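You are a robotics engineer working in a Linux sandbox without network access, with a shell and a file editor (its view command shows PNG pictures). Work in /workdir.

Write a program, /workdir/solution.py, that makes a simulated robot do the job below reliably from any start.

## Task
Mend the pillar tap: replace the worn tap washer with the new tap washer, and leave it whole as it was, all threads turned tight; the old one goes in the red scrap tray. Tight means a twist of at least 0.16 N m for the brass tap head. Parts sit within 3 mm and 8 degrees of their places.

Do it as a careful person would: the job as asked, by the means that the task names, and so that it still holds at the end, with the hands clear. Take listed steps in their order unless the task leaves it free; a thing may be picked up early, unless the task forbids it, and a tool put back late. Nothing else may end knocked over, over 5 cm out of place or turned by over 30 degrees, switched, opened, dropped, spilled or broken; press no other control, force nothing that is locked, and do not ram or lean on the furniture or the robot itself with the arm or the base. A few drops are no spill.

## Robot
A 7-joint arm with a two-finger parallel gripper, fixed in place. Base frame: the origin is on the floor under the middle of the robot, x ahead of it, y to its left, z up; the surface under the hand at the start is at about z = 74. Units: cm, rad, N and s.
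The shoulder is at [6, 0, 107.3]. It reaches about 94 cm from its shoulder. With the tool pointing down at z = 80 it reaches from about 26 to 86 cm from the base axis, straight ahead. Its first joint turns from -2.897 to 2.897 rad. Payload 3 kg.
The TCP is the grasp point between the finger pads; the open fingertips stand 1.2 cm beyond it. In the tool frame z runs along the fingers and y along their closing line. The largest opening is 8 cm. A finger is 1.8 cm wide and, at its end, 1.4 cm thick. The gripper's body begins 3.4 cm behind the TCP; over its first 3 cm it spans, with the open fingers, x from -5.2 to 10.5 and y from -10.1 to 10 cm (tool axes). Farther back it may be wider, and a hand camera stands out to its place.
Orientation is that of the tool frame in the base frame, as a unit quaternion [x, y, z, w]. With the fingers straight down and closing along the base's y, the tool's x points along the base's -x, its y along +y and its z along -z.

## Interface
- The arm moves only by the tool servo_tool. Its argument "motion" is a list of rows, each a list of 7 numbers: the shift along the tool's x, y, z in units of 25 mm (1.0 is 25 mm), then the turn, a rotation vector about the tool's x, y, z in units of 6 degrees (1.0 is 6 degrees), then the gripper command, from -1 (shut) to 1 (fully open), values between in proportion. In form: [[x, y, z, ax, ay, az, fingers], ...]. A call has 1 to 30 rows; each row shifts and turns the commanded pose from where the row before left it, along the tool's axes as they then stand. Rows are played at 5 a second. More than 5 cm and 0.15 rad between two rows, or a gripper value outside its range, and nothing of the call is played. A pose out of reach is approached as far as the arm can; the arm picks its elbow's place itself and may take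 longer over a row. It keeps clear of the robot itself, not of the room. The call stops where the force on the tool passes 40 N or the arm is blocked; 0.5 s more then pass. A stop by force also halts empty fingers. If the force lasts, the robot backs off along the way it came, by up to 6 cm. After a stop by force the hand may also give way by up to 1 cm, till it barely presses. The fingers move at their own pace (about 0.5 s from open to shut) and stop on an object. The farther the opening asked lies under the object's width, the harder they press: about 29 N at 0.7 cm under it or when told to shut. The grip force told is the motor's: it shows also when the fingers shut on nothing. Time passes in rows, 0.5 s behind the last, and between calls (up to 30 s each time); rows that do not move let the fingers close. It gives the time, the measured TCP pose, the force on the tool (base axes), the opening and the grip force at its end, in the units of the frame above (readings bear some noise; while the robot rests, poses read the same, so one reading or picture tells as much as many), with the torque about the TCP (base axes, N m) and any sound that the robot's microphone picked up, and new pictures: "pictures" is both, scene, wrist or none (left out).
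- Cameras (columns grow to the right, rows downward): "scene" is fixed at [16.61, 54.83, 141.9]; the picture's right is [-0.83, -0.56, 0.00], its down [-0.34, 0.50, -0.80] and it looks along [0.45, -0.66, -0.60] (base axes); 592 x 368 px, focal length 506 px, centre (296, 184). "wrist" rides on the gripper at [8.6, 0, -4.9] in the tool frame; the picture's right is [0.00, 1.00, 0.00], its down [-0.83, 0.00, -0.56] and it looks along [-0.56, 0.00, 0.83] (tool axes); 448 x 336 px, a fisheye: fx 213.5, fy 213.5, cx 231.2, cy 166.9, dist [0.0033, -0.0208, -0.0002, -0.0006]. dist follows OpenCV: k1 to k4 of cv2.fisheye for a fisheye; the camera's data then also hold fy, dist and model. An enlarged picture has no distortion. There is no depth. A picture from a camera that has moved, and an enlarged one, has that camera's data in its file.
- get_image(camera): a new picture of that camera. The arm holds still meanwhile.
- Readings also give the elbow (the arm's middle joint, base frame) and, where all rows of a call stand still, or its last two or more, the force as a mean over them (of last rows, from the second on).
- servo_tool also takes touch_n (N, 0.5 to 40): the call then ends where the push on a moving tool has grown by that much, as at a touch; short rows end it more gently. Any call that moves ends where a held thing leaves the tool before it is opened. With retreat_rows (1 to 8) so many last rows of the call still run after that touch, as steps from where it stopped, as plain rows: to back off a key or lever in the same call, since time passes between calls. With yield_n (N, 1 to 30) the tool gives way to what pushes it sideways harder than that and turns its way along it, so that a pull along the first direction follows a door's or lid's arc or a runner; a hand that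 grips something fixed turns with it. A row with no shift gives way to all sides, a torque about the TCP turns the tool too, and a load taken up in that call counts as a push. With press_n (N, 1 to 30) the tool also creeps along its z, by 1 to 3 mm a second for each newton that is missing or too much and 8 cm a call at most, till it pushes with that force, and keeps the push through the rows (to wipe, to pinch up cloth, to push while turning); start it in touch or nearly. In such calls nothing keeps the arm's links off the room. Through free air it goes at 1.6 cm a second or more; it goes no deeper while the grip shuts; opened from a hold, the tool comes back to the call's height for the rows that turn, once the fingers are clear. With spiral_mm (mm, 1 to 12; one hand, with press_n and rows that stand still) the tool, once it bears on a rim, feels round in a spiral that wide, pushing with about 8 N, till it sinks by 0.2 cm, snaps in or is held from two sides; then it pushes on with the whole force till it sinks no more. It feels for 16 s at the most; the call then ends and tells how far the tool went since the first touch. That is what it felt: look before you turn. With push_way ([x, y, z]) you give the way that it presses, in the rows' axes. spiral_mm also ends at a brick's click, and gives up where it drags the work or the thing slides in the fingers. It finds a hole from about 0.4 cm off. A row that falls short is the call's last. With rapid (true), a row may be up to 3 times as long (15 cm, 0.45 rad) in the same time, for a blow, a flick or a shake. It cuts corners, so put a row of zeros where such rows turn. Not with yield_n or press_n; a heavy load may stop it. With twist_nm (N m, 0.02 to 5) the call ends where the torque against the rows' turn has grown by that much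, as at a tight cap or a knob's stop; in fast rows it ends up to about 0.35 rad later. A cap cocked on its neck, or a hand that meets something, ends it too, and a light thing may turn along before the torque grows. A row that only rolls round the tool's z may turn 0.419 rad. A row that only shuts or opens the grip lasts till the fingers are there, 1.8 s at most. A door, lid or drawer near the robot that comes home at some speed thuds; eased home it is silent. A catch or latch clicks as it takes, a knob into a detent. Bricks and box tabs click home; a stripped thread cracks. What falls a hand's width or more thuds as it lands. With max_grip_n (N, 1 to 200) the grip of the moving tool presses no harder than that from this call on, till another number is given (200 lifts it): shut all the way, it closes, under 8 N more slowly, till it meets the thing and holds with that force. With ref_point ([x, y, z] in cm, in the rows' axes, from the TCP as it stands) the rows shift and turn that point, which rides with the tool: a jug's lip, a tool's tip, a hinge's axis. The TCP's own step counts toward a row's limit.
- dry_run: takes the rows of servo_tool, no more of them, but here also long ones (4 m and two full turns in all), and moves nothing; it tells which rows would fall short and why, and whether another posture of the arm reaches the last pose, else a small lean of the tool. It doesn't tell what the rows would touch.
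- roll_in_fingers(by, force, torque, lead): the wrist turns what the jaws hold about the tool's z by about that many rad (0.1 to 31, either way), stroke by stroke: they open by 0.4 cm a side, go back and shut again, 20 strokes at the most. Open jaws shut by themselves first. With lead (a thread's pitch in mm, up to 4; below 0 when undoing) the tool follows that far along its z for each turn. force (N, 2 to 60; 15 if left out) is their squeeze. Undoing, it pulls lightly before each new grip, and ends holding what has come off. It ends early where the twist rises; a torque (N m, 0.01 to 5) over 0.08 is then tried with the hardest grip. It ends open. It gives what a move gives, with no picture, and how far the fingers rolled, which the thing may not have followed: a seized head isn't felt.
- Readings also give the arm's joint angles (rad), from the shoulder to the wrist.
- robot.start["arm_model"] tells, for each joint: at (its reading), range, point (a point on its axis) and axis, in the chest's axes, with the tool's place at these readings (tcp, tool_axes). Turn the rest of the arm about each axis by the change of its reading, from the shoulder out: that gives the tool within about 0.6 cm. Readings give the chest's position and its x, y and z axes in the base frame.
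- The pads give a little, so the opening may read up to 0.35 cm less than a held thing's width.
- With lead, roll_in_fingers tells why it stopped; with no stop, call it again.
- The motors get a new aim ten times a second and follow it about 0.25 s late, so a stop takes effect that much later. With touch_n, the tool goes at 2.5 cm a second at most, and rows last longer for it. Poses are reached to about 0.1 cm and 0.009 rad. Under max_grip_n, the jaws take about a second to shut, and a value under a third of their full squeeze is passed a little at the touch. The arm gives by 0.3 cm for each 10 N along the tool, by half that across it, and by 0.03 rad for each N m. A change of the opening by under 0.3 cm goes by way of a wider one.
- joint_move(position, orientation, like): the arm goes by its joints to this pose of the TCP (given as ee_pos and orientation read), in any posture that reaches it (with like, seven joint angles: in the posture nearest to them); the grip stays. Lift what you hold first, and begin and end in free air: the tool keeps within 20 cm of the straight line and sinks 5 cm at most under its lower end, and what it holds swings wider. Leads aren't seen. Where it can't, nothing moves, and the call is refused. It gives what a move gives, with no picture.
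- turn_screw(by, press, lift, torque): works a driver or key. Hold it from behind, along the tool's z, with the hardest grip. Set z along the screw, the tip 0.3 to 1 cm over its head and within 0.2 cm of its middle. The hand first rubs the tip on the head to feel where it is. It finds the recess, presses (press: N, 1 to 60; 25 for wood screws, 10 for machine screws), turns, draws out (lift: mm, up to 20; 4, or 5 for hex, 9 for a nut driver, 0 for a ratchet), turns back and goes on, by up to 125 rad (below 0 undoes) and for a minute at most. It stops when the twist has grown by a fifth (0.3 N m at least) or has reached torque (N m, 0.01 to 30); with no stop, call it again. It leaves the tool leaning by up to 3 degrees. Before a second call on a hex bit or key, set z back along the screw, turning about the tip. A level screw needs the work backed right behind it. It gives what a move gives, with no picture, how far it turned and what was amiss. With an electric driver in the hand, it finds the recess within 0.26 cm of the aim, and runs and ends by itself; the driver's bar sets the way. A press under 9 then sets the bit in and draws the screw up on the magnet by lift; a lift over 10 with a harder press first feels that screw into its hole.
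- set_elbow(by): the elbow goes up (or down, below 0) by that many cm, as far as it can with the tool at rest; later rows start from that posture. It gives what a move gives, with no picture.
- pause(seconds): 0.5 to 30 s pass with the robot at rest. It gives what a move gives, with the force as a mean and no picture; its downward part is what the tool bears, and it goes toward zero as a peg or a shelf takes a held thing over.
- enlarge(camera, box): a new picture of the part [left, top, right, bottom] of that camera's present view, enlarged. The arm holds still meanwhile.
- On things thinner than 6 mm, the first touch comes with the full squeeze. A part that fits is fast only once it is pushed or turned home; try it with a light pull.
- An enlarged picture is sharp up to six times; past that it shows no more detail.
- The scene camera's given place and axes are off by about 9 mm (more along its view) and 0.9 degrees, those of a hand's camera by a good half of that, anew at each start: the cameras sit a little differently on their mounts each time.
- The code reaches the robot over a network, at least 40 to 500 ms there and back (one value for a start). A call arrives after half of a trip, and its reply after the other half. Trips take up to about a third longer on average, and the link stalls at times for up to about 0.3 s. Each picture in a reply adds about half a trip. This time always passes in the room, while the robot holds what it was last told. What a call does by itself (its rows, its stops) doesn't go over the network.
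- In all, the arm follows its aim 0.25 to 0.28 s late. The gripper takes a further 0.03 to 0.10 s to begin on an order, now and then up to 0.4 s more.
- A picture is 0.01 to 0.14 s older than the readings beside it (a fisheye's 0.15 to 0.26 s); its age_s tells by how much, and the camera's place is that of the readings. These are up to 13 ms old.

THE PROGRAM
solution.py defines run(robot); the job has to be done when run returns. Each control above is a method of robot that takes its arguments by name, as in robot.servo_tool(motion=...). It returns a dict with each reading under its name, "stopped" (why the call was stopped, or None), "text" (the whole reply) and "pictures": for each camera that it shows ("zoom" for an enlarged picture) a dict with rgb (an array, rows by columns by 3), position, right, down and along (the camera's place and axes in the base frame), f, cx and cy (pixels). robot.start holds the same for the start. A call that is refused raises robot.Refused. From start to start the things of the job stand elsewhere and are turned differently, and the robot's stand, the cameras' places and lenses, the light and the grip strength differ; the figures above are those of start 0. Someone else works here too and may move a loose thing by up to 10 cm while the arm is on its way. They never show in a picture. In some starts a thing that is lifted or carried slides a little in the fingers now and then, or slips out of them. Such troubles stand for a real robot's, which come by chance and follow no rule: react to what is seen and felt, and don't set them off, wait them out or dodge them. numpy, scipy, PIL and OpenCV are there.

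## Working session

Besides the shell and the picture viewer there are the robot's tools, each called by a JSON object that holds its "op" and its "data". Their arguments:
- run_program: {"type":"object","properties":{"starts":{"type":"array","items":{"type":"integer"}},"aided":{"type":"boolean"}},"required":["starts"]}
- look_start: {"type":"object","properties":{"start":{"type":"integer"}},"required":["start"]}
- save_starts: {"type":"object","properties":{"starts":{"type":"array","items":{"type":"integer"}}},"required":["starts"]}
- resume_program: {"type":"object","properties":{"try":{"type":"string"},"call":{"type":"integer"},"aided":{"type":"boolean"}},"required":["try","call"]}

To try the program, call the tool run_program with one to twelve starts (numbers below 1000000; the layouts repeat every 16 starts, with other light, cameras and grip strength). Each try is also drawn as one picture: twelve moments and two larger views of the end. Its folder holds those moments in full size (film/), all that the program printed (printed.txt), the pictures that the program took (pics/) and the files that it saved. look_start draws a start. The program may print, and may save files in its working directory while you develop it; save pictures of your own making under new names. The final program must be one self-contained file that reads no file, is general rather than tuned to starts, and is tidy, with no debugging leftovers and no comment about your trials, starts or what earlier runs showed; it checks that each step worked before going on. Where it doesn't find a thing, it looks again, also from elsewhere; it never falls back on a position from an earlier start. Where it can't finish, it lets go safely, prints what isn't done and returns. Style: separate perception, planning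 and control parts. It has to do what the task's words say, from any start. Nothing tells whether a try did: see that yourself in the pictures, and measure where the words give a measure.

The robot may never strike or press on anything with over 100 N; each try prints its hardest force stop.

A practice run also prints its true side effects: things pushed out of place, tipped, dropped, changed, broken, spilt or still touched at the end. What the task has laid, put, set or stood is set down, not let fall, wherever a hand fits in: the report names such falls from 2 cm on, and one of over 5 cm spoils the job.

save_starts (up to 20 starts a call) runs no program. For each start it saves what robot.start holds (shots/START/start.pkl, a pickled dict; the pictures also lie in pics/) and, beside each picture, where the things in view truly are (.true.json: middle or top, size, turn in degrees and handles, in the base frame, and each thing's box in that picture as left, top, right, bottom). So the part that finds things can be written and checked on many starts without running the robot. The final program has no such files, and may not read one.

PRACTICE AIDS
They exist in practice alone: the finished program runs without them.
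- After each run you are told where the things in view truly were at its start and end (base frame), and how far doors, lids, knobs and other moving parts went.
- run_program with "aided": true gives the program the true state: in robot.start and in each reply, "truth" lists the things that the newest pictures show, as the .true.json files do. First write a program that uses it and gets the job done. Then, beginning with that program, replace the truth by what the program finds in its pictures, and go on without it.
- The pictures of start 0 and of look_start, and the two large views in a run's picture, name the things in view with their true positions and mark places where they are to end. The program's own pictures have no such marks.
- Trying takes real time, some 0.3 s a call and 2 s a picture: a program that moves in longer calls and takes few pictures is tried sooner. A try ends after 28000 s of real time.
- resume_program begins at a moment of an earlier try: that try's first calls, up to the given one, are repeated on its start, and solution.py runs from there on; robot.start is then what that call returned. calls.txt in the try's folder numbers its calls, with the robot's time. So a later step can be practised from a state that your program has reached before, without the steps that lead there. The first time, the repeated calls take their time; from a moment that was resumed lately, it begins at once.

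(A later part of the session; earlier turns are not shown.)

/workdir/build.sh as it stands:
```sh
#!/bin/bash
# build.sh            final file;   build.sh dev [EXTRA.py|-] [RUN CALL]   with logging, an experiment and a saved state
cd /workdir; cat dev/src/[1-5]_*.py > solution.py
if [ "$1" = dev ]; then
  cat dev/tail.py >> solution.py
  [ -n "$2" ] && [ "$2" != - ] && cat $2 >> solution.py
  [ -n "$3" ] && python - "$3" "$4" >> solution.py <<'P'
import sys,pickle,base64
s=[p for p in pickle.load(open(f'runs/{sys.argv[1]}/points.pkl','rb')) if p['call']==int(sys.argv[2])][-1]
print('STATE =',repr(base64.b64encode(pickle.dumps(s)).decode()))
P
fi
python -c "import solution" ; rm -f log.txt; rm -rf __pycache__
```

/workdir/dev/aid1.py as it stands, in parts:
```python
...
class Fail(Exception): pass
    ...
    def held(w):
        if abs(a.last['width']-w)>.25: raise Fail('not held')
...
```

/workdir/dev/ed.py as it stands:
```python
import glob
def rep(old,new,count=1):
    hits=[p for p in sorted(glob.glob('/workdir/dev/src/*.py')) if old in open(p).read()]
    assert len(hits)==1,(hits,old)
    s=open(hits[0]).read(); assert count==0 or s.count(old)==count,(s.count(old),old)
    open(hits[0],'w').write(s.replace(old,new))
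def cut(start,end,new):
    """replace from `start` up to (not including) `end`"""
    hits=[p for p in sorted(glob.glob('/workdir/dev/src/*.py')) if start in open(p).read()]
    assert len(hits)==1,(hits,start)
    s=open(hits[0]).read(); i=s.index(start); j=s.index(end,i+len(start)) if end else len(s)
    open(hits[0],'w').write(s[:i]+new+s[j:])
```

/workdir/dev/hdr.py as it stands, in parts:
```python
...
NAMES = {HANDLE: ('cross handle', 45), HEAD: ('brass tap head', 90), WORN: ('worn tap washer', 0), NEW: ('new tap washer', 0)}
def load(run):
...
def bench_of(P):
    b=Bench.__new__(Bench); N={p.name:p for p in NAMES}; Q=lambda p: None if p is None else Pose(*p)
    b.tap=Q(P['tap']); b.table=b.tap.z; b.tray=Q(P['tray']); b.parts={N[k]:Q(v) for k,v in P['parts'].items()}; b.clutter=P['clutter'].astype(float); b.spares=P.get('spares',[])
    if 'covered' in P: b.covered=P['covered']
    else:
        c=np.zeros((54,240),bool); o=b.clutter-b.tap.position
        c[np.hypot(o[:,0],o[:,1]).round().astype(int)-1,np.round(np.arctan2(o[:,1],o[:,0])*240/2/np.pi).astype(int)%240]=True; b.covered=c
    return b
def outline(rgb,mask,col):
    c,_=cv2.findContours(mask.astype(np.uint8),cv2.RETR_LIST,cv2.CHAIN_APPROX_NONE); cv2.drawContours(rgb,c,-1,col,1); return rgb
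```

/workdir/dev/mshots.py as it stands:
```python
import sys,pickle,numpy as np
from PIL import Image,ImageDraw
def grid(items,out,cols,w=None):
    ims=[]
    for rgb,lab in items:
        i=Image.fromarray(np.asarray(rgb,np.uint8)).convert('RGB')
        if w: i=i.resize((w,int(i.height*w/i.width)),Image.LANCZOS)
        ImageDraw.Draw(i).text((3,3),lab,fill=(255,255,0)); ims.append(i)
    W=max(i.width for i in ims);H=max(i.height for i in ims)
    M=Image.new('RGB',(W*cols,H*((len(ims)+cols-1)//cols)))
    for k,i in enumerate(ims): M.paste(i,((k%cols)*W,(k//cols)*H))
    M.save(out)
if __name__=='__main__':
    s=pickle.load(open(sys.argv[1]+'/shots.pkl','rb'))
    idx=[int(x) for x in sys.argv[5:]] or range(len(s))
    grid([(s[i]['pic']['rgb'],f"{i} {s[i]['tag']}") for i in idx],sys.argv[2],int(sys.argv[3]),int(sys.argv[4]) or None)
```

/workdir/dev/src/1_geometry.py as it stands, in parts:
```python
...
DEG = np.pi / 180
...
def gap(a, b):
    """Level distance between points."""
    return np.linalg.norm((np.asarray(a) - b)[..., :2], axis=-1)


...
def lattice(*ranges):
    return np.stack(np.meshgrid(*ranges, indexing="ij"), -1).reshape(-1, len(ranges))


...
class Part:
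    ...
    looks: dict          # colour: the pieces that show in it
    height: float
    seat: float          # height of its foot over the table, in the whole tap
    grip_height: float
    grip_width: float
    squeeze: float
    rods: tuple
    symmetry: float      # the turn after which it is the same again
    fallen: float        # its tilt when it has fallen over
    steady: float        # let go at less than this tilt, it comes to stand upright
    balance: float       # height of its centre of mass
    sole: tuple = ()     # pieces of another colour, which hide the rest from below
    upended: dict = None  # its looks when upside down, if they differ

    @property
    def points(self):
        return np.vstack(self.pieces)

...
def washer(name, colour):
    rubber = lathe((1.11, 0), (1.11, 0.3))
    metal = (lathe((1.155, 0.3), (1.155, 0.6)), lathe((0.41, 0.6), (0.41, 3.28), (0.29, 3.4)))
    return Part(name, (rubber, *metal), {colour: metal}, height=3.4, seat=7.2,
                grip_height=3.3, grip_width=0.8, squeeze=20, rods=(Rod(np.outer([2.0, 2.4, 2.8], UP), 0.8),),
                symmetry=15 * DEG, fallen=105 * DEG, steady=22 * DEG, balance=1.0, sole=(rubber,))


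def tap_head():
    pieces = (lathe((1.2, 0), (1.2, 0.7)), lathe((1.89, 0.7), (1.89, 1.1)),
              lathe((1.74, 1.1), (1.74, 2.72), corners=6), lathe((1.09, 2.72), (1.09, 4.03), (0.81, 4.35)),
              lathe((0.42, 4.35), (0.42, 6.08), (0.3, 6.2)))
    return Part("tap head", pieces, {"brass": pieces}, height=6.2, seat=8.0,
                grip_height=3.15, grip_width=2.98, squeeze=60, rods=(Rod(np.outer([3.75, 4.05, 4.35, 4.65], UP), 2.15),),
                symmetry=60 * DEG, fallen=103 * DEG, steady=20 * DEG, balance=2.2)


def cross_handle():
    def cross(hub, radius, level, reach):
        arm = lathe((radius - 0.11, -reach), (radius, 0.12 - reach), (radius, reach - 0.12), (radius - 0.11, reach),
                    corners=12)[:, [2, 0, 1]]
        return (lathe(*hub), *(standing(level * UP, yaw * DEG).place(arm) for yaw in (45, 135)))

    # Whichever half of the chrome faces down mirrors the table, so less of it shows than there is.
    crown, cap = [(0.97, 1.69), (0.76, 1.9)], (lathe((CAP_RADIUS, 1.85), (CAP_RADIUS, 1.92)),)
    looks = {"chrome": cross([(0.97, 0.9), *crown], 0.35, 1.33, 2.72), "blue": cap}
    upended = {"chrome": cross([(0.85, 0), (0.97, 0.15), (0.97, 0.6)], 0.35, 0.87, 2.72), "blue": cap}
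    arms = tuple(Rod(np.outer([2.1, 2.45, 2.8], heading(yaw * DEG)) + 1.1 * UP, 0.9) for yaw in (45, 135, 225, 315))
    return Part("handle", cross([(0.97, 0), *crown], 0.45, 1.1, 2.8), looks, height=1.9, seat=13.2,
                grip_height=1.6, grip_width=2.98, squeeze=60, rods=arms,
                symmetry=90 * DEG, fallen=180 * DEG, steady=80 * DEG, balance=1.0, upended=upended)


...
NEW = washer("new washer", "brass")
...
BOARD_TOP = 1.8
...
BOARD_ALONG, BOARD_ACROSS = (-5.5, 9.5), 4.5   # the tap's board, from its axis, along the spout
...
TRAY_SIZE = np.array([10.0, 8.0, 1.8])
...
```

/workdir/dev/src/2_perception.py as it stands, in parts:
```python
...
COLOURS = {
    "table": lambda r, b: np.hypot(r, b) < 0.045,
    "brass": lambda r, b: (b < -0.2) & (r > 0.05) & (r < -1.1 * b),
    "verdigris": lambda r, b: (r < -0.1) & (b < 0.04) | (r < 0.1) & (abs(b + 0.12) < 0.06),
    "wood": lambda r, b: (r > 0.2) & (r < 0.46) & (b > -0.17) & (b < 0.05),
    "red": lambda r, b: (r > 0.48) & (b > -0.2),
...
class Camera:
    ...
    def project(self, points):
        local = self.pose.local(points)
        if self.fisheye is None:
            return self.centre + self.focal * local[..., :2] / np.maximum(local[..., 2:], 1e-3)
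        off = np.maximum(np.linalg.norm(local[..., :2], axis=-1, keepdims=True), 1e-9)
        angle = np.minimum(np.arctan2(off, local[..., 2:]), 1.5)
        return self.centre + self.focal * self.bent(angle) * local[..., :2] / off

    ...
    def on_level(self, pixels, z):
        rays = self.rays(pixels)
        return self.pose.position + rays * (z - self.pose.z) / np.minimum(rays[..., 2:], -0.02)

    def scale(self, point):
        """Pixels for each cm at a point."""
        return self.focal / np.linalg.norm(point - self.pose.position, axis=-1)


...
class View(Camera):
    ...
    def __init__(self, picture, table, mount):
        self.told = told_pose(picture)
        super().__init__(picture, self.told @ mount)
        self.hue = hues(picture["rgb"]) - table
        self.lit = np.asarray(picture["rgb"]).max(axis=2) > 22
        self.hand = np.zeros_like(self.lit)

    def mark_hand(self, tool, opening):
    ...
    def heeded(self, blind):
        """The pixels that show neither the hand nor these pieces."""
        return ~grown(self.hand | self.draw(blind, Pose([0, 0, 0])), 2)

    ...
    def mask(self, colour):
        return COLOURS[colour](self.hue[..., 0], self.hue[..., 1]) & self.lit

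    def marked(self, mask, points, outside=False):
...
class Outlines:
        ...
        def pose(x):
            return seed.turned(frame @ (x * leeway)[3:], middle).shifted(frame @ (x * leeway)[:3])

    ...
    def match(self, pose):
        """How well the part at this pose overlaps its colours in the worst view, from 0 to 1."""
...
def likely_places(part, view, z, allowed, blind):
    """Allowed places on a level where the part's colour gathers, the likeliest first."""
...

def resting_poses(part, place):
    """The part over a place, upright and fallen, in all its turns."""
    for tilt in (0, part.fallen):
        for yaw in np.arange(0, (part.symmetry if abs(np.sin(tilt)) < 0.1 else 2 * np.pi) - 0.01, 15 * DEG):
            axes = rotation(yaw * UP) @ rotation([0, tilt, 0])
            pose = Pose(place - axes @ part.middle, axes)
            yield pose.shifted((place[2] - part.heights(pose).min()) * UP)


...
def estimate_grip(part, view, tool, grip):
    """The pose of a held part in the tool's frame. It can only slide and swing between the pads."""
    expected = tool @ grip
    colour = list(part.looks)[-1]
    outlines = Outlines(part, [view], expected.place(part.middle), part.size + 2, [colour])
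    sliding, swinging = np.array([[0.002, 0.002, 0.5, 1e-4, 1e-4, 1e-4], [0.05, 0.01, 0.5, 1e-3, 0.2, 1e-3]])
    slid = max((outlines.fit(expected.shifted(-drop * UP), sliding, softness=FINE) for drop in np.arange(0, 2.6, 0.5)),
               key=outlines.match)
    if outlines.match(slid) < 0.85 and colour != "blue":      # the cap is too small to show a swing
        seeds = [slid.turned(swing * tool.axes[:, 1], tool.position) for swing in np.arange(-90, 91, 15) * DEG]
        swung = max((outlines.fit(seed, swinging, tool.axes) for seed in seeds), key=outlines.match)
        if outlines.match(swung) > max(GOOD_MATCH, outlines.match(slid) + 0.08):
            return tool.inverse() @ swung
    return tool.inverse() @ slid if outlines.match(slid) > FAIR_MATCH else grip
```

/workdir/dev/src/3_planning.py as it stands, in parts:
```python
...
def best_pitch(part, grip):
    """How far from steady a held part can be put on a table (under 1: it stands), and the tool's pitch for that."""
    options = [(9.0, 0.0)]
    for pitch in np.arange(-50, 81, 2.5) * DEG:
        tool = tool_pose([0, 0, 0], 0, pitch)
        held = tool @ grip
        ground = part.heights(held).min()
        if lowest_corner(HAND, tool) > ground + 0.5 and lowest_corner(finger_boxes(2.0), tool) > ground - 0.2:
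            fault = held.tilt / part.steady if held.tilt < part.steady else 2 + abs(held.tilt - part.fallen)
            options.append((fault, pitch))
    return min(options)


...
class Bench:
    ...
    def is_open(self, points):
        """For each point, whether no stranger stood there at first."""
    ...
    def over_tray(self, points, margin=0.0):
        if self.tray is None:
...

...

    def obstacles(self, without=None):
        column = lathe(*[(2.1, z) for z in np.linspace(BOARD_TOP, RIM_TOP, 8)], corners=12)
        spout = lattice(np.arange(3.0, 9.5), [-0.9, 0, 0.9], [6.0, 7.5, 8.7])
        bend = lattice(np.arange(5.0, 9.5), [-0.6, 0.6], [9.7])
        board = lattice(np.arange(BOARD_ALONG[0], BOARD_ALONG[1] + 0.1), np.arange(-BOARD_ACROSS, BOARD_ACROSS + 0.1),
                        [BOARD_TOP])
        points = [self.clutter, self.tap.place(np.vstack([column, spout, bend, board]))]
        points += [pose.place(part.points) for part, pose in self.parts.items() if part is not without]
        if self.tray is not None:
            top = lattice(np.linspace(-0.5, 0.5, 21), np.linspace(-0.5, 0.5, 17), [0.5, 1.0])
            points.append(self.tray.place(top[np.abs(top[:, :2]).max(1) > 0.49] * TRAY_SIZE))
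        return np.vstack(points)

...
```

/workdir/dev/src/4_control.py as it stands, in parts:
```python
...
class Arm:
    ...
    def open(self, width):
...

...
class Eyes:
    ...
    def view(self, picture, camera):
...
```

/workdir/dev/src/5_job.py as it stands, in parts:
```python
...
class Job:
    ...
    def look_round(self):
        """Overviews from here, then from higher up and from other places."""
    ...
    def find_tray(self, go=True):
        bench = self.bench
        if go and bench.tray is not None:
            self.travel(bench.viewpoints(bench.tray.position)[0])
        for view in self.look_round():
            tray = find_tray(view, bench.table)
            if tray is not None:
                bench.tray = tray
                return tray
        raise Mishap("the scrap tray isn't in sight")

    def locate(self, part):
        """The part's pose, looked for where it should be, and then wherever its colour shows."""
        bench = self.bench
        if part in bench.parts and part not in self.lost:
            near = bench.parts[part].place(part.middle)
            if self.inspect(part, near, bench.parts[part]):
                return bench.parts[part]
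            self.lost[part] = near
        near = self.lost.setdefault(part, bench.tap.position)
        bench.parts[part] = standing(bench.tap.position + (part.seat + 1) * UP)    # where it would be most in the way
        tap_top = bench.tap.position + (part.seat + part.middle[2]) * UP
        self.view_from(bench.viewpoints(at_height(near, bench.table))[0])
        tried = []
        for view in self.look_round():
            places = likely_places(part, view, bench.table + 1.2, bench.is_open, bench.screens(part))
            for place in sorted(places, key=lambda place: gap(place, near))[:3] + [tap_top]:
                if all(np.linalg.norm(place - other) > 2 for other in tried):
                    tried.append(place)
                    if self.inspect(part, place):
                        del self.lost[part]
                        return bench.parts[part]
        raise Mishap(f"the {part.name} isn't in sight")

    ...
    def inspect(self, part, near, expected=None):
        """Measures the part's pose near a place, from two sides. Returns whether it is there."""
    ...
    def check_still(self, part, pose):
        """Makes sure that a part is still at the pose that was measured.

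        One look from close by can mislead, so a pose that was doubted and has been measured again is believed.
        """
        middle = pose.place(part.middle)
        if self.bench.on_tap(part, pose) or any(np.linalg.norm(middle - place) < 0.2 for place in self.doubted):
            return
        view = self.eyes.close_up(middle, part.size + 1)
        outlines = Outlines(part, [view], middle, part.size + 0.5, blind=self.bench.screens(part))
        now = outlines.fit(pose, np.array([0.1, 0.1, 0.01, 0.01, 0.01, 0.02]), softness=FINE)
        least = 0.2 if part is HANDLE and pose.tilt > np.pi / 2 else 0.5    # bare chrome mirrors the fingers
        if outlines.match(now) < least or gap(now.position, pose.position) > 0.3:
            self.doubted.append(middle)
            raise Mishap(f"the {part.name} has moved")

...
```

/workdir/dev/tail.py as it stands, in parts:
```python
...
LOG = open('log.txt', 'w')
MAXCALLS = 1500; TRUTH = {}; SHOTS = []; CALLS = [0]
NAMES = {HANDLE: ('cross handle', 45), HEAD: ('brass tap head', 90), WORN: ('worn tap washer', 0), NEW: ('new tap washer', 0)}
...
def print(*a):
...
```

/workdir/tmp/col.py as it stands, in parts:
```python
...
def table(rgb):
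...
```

View /workdir/tmp/o.png

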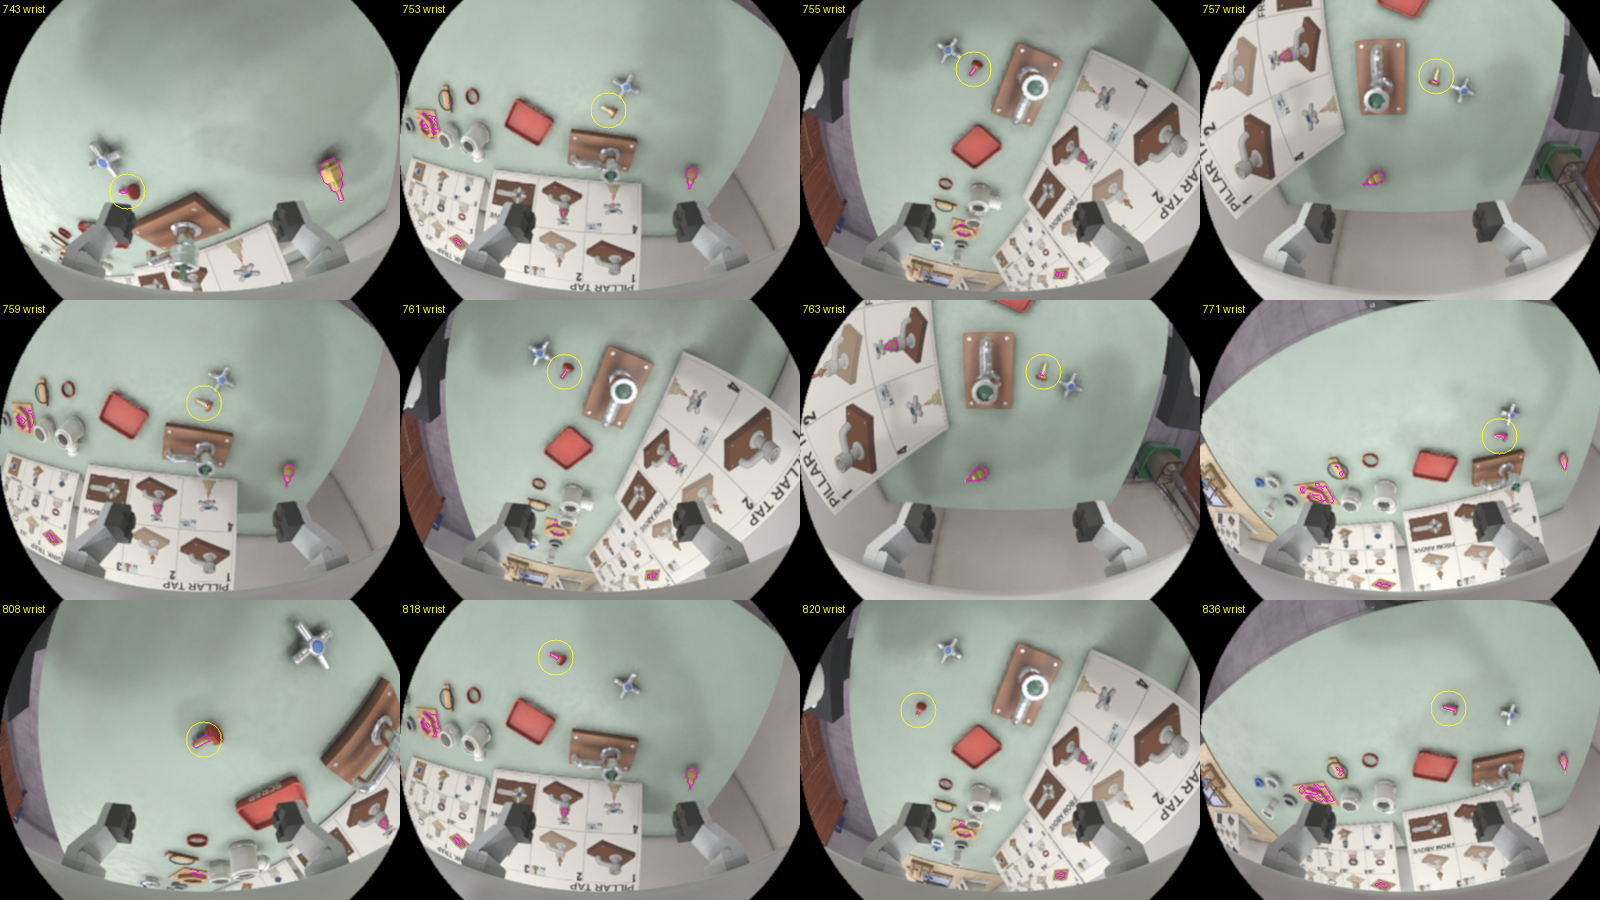

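```bash
cd /workdir && cat > tmp/e.py <<'E'
import sys; sys.path.insert(0,'dev')
from ed import *
rep("""        self.lit = np.asarray(picture["rgb"]).max(axis=2) > 22
""","""        self.lit = np.asarray(picture["rgb"]).max(axis=2) > 22
        self.glare = np.asarray(picture["rgb"])[..., :2].min(axis=2) > 205
""")
rep("""        return COLOURS[colour](self.hue[..., 0], self.hue[..., 1]) & self.lit
""","""        red, blue = np.moveaxis(self.hue, -1, 0)
        mask = COLOURS[colour](red, blue) & self.lit
        return mask | self.glare & (blue < -0.07) if colour == "brass" else mask     # glare bleaches brass
""")
rep("""def resting_poses(part, place):""",'''def small_things(view, z, blind):
    """Places on a level at which something no larger than a part stands out from the table."""
    mask = ~view.mask("table") & view.lit & view.heeded(blind)
    mask = cv2.morphologyEx(mask.astype(np.uint8), cv2.MORPH_OPEN, np.ones((3, 3)))
    _, _, stats, middles = cv2.connectedComponentsWithStats(mask)
    places = view.on_level(middles[1:], z)
    scales = view.scale(places)
    return places[(stats[1:, 4] > 1.8 * scales ** 2) & (stats[1:, 2:4].max(1) < 8.5 * scales)]


def resting_poses(part, place):''')
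rep("""    def obstacles(self, without=None):""",'''    def suspects(self, part, view):
        """Places at which a view may show a part: by its colour, or else as a small thing on the open table."""
        screens = self.screens(part)
        places = likely_places(part, view, self.table + 1.2, self.is_open, screens)
        screens.append(self.tap.place(lattice(BOARD_ALONG, [-BOARD_ACROSS, BOARD_ACROSS], [0, BOARD_TOP])))
        if self.tray is not None:
            screens.append(self.tray.place(lattice([-0.5, 0.5], [-0.5, 0.5], [0, 1]) * TRAY_SIZE))
        others = small_things(view, self.table + 1.0, screens)
        return places + list(others[self.is_open(others)])

    def obstacles(self, without=None):''')
rep("""            places = likely_places(part, view, bench.table + 1.2, bench.is_open, bench.screens(part))
            for place in sorted(places, key=lambda place: gap(place, near))[:3] + [tap_top]:
                if all(np.linalg.norm(place - other) > 2 for other in tried):
                    tried.append(place)
                    if self.inspect(part, place):
                        del self.lost[part]
                        return bench.parts[part]
""","""            places = sorted(bench.suspects(part, view), key=lambda place: gap(place, near))
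            for place in places[:4] + [tap_top] * bool(gap(near, tap_top) < 6 or turn > 3):
                if all(np.linalg.norm(place - other) > 2.5 for other in tried):
                    tried.append(place)
                    if self.inspect(part, place):
                        del self.lost[part]
                        return bench.parts[part]
""")
rep("""        for view in self.look_round():
            places = sorted(bench.sus""","""        for turn, view in enumerate(self.look_round()):
            places = sorted(bench.sus""")
rep("for drop in np.arange(0, 2.6, 0.5)),","for drop in np.arange(-1.2, 2.6, 0.6)),")
rep("fallen=105 * DEG, steady=22 * DEG","fallen=105 * DEG, steady=32 * DEG")
rep("""        if outlines.match(now) < least or gap(now.position, pose.position) > 0.3:
""","""        shift = np.linalg.norm(view.project(now.place(part.middle)) - view.project(middle)) / view.scale(middle)
        if outlines.match(now) < least or shift > 0.3:
""")
E
python tmp/e.py
cat > tmp/a.py <<'E'
exec(open('/workdir/dev/hdr.py').read())
items=[]
for run in ['027_start1','021_start2','021_start3','021_start4','021_start5','021_start6','021_start7','021_start8']:
    S,P=load(run); b=bench_of(P); b.parts={}
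    hit=tot=fp=n=0; worst=(0,None)
    for s in S:
        v=s['view']
        extra=v.mask('brass')&~(COLOURS['brass'](v.hue[...,0],v.hue[...,1]))
        if extra.sum()>worst[0]: worst=(extra.sum(),s,extra)
        if 'wrist' not in s['tag'] or s['call']<40: continue
        T={p:np.array(s['K'][nm]['centre']) for p,(nm,_) in NAMES.items() if nm in s['K']}
        pl=b.suspects(NEW,v); n+=1
        for p,c in T.items():
            px=v.project(c)
            if c[2]<78 and not b.over_tray(c) and 30<px[0]<420 and 15<px[1]<220 and np.linalg.norm(c-v.pose.position)<50:
                tot+=1; ok=any(gap(c,q)<2.5 for q in pl); hit+=ok
                if not ok: print('  miss',run,s['call'],p.name,c,b.is_open(c[None]))
        f=[q for q in pl if all(gap(c,q)>3.5 for c in T.values())]; fp+=len(f)
        if f: print('  fp',run,s['call'],[q[:2].round(0).tolist() for q in f])
    print(run,'views',n,'hit',hit,'/',tot,'fp',fp,'glare',worst[0])
    if worst[0]: items.append((outline(np.array(worst[1]['pic']['rgb']).copy(),worst[2],(255,0,255)),run+worst[1]['tag']))
grid(items,'tmp/o.png',4,400)
E
python tmp/a.py
```

```text
  fp 027_start1 636 [[74.0, 37.0]]
  fp 027_start1 695 [[75.0, 37.0], [72.0, -1.0]]
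  fp 027_start1 743 [[75.0, 38.0], [72.0, -1.0]]
  fp 027_start1 753 [[74.0, 40.0]]
  fp 027_start1 759 [[74.0, 39.0]]
  fp 027_start1 765 [[75.0, 38.0]]
  fp 027_start1 767 [[75.0, 37.0]]
  fp 027_start1 769 [[74.0, 38.0]]
  fp 027_start1 800 [[57.0, 4.0], [56.0, 0.0], [62.0, 6.0], [57.0, 3.0]]
  fp 027_start1 818 [[74.0, 40.0]]
  fp 027_start1 824 [[74.0, 40.0]]
  fp 027_start1 830 [[75.0, 38.0]]
  fp 027_start1 832 [[75.0, 37.0]]
  fp 027_start1 834 [[74.0, 38.0]]
  fp 027_start1 836 [[75.0, 41.0]]
  fp 027_start1 915 [[74.0, 39.0]]
  fp 027_start1 921 [[74.0, 39.0]]
  fp 027_start1 927 [[74.0, 38.0]]
  fp 027_start1 929 [[74.0, 37.0]]
  fp 027_start1 933 [[74.0, 41.0]]
  fp 027_start1 937 [[73.0, 41.0]]
  fp 027_start1 998 [[74.0, 40.0]]
  fp 027_start1 1050 [[49.0, 6.0]]
  fp 027_start1 1133 [[74.0, 42.0], [52.0, 40.0], [51.0, 46.0], [50.0, 51.0], [78.0, 44.0]]
  fp 027_start1 1188 [[60.0, 36.0], [69.0, 50.0], [75.0, 40.0], [66.0, 45.0], [63.0, 40.0]]
  miss 027_start1 1235 new washer [49.  18.  74.8] [ True]
  miss 027_start1 1245 new washer [49.  18.  74.8] [ True]
  miss 027_start1 1247 new washer [49.  18.  74.8] [ True]
  miss 027_start1 1249 new washer [49.  18.  74.8] [ True]
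  fp 027_start1 1251 [[74.0, 39.0]]
  fp 027_start1 1279 [[75.0, 41.0], [43.0, 33.0], [41.0, 40.0], [42.0, 36.0]]
  fp 027_start1 1287 [[75.0, 38.0], [75.0, -0.0]]
  fp 027_start1 1297 [[74.0, 39.0]]
  fp 027_start1 1335 [[75.0, 38.0]]
  fp 027_start1 1364 [[75.0, 41.0], [41.0, 33.0], [38.0, 41.0], [40.0, 36.0]]
  fp 027_start1 1376 [[76.0, 4.0]]
  fp 027_start1 1407 [[75.0, 38.0], [72.0, 1.0]]
  fp 027_start1 1415 [[75.0, 38.0], [75.0, 1.0]]
  fp 027_start1 1431 [[74.0, 39.0]]
  fp 027_start1 1437 [[74.0, 39.0]]
  fp 027_start1 1443 [[74.0, 38.0]]
  fp 027_start1 1445 [[75.0, 37.0]]
  fp 027_start1 1447 [[74.0, 38.0]]
  fp 027_start1 1449 [[74.0, 41.0]]
  fp 027_start1 1453 [[73.0, 41.0]]
  fp 027_start1 1463 [[75.0, 38.0], [75.0, 0.0]]
  fp 027_start1 1479 [[74.0, 39.0]]
  fp 027_start1 1485 [[74.0, 39.0]]
  fp 027_start1 1491 [[75.0, 38.0]]
  fp 027_start1 1493 [[75.0, 37.0]]
  fp 027_start1 1495 [[74.0, 38.0]]
  fp 027_start1 1497 [[74.0, 40.0]]
027_start1 views 87 hit 152 / 156 fp 71 glare 2222
  fp 021_start2 86 [[64.0, 49.0], [60.0, 53.0]]
  fp 021_start2 177 [[44.0, 71.0], [47.0, 71.0]]
  fp 021_start2 211 [[64.0, 30.0]]
  fp 021_start2 216 [[41.0, 69.0], [39.0, 73.0], [63.0, 39.0], [71.0, 41.0], [64.0, 49.0], [87.0, 46.0]]
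021_start2 views 5 hit 1 / 1 fp 11 glare 832
  fp 021_start3 168 [[39.0, 51.0], [73.0, 56.0]]
  fp 021_start3 204 [[58.0, 32.0], [58.0, 23.0], [67.0, 29.0]]
  fp 021_start3 209 [[33.0, 49.0], [59.0, 44.0], [67.0, 46.0]]
  fp 021_start3 297 [[51.0, 52.0]]
021_start3 views 6 hit 6 / 6 fp 9 glare 69
  fp 021_start4 81 [[85.0, 35.0], [81.0, 39.0], [77.0, 42.0], [55.0, 21.0], [61.0, 14.0]]
  fp 021_start4 120 [[83.0, 37.0], [77.0, 42.0], [54.0, 15.0], [53.0, 22.0], [57.0, 24.0], [81.0, 40.0]]
  fp 021_start4 166 [[83.0, 37.0], [77.0, 41.0], [55.0, 15.0], [62.0, 14.0], [80.0, 40.0]]
  fp 021_start4 240 [[55.0, 62.0]]
  fp 021_start4 283 [[87.0, 59.0]]
  fp 021_start4 298 [[83.0, 37.0], [77.0, 42.0], [53.0, 16.0], [53.0, 23.0], [56.0, 14.0], [63.0, 12.0], [81.0, 40.0]]
  fp 021_start4 418 [[55.0, 62.0]]
  fp 021_start4 455 [[88.0, 60.0]]
  fp 021_start4 471 [[85.0, 36.0], [81.0, 39.0], [76.0, 42.0], [56.0, 22.0]]
  fp 021_start4 507 [[87.0, 34.0], [83.0, 38.0], [78.0, 41.0], [55.0, 15.0], [53.0, 22.0], [62.0, 13.0]]
  fp 021_start4 605 [[55.0, 62.0]]
  fp 021_start4 641 [[87.0, 58.0]]
  fp 021_start4 674 [[87.0, 34.0], [83.0, 37.0], [77.0, 41.0], [55.0, 14.0], [53.0, 23.0]]
  fp 021_start4 766 [[55.0, 62.0]]
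021_start4 views 52 hit 50 / 50 fp 45 glare 79
  fp 021_start5 164 [[65.0, 18.0], [68.0, 16.0], [65.0, 22.0], [66.0, 18.0], [74.0, 30.0]]
  fp 021_start5 197 [[52.0, 22.0], [63.0, 17.0], [52.0, 10.0]]
  fp 021_start5 202 [[63.0, 12.0], [53.0, 35.0], [55.0, 46.0], [75.0, 28.0]]
021_start5 views 5 hit 1 / 1 fp 12 glare 436
  fp 021_start6 157 [[27.0, 67.0], [24.0, 69.0], [30.0, 68.0], [27.0, 67.0], [63.0, 67.0]]
  fp 021_start6 273 [[54.0, 45.0], [72.0, 49.0]]
  fp 021_start6 278 [[23.0, 62.0], [20.0, 66.0], [48.0, 56.0], [59.0, 63.0]]
  fp 021_start6 481 [[54.0, 73.0]]
021_start6 views 6 hit 4 / 4 fp 12 glare 244
  fp 021_start7 164 [[69.0, -8.0], [69.0, -5.0], [73.0, -10.0]]
  fp 021_start7 199 [[63.0, -16.0], [65.0, -20.0], [51.0, -8.0], [45.0, -20.0], [59.0, -20.0]]
  fp 021_start7 204 [[65.0, -13.0], [69.0, -15.0], [58.0, 5.0], [72.0, 18.0]]
  fp 021_start7 235 [[63.0, -16.0], [65.0, -20.0]]
021_start7 views 5 hit 3 / 3 fp 14 glare 152
  miss 021_start8 119 handle [64.5 42.7 74.9] [ True]
  fp 021_start8 119 [[45.0, 66.0], [44.0, 67.0]]
  miss 021_start8 121 handle [64.5 42.7 74.9] [ True]
  miss 021_start8 123 handle [64.5 42.7 74.9] [ True]
  miss 021_start8 134 handle [64.5 42.7 74.9] [ True]
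  fp 021_start8 136 [[49.0, 87.0]]
  fp 021_start8 142 [[96.0, 28.0]]
  miss 021_start8 144 handle [64.5 42.7 74.9] [ True]
  miss 021_start8 161 handle [64.5 42.7 74.9] [ True]
  miss 021_start8 215 handle [64.5 42.7 74.9] [ True]
  miss 021_start8 226 handle [64.5 42.7 74.9] [ True]
  miss 021_start8 238 handle [64.5 42.7 74.9] [ True]
  miss 021_start8 240 handle [64.5 42.7 74.9] [ True]
  miss 021_start8 251 handle [64.5 42.7 74.9] [ True]
  fp 021_start8 259 [[96.0, 27.0]]
  miss 021_start8 261 handle [64.5 42.7 74.9] [ True]
  miss 021_start8 279 handle [64.5 42.7 74.9] [ True]
  fp 021_start8 279 [[25.0, 73.0]]
  miss 021_start8 328 handle [64.5 42.7 74.9] [ True]
  fp 021_start8 328 [[45.0, 66.0], [44.0, 69.0]]
  miss 021_start8 330 handle [64.5 42.7 74.9] [ True]
  miss 021_start8 332 handle [64.5 42.7 74.9] [ True]
  miss 021_start8 349 handle [64.5 42.7 74.9] [ True]
  fp 021_start8 367 [[49.0, 85.0]]
  fp 021_start8 373 [[96.0, 27.0]]
  miss 021_start8 375 handle [64.5 42.7 74.9] [ True]
  miss 021_start8 385 handle [64.5 42.7 74.9] [ True]
  fp 021_start8 385 [[24.0, 72.0]]
  miss 021_start8 432 handle [64.5 42.7 74.9] [ True]
  fp 021_start8 432 [[45.0, 65.0], [44.0, 66.0], [41.0, 75.0]]
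  miss 021_start8 434 handle [64.5 42.7 74.9] [ True]
  miss 021_start8 436 handle [64.5 42.7 74.9] [ True]
  miss 021_start8 453 handle [64.5 42.7 74.9] [ True]
  fp 021_start8 470 [[49.0, 85.0]]
  fp 021_start8 476 [[95.0, 27.0]]
  miss 021_start8 478 handle [64.5 42.7 74.9] [ True]
  miss 021_start8 494 handle [64.5 42.7 74.9] [ True]
  fp 021_start8 494 [[24.0, 73.0]]
  miss 021_start8 543 handle [64.5 42.7 74.9] [ True]
  fp 021_start8 543 [[45.0, 66.0], [44.0, 69.0]]
  miss 021_start8 545 handle [64.5 42.7 74.9] [ True]
  miss 021_start8 556 handle [64.5 42.7 74.9] [ True]
  miss 021_start8 574 handle [64.5 42.7 74.9] [ True]
  fp 021_start8 593 [[49.0, 85.0]]
  fp 021_start8 599 [[96.0, 27.0]]
  miss 021_start8 601 handle [64.5 42.7 74.9] [ True]
  miss 021_start8 619 handle [64.5 42.7 74.9] [ True]
  fp 021_start8 619 [[24.0, 73.0]]
  miss 021_start8 674 handle [64.5 42.7 74.9] [ True]
  fp 021_start8 674 [[45.0, 66.0], [44.0, 69.0]]
  miss 021_start8 676 handle [64.5 42.7 74.9] [ True]
  miss 021_start8 678 handle [64.5 42.7 74.9] [ True]
  miss 021_start8 689 handle [64.5 42.7 74.9] [ True]
  fp 021_start8 699 [[49.0, 86.0]]
  fp 021_start8 705 [[95.0, 27.0]]
  miss 021_start8 707 handle [64.5 42.7 74.9] [ True]
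  miss 021_start8 717 handle [64.5 42.7 74.9] [ True]
021_start8 views 78 hit 37 / 74 fp 26 glare 437
```

View /workdir/tmp/o.png

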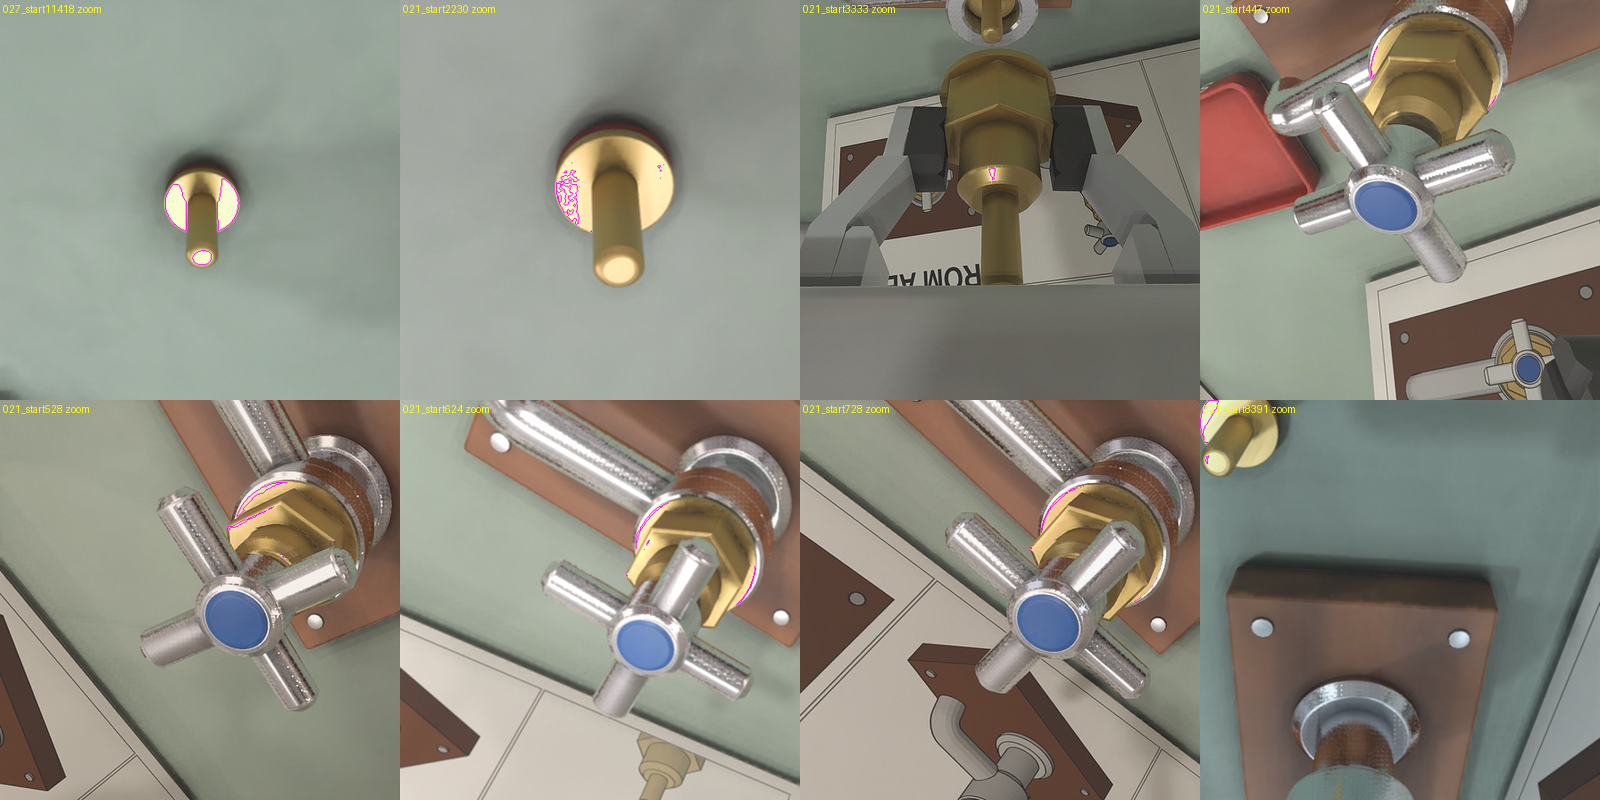

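```bash
cd /workdir && cat > tmp/e.py <<'E'
import sys; sys.path.insert(0,'dev')
from ed import *
rep("    fallen: float        # its tilt when it has fallen over\n","    fallen: tuple        # the tilts at which it can lie, the usual one first\n")
rep("fallen=105 * DEG,","fallen=(105 * DEG,),")
rep("fallen=103 * DEG,","fallen=(103 * DEG, 45 * DEG),")
rep("fallen=180 * DEG,","fallen=(180 * DEG,),")
rep("for tilt in (0, part.fallen):","for tilt in (0, *part.fallen):")
rep("abs(held.tilt - part.fallen)","abs(held.tilt - part.fallen[0])")
E
python tmp/e.py; sed -i 's/^MAXCALLS = 1500/MAXCALLS = 1100/' dev/tail.py; bash build.sh dev
```

```text
(no output)
```

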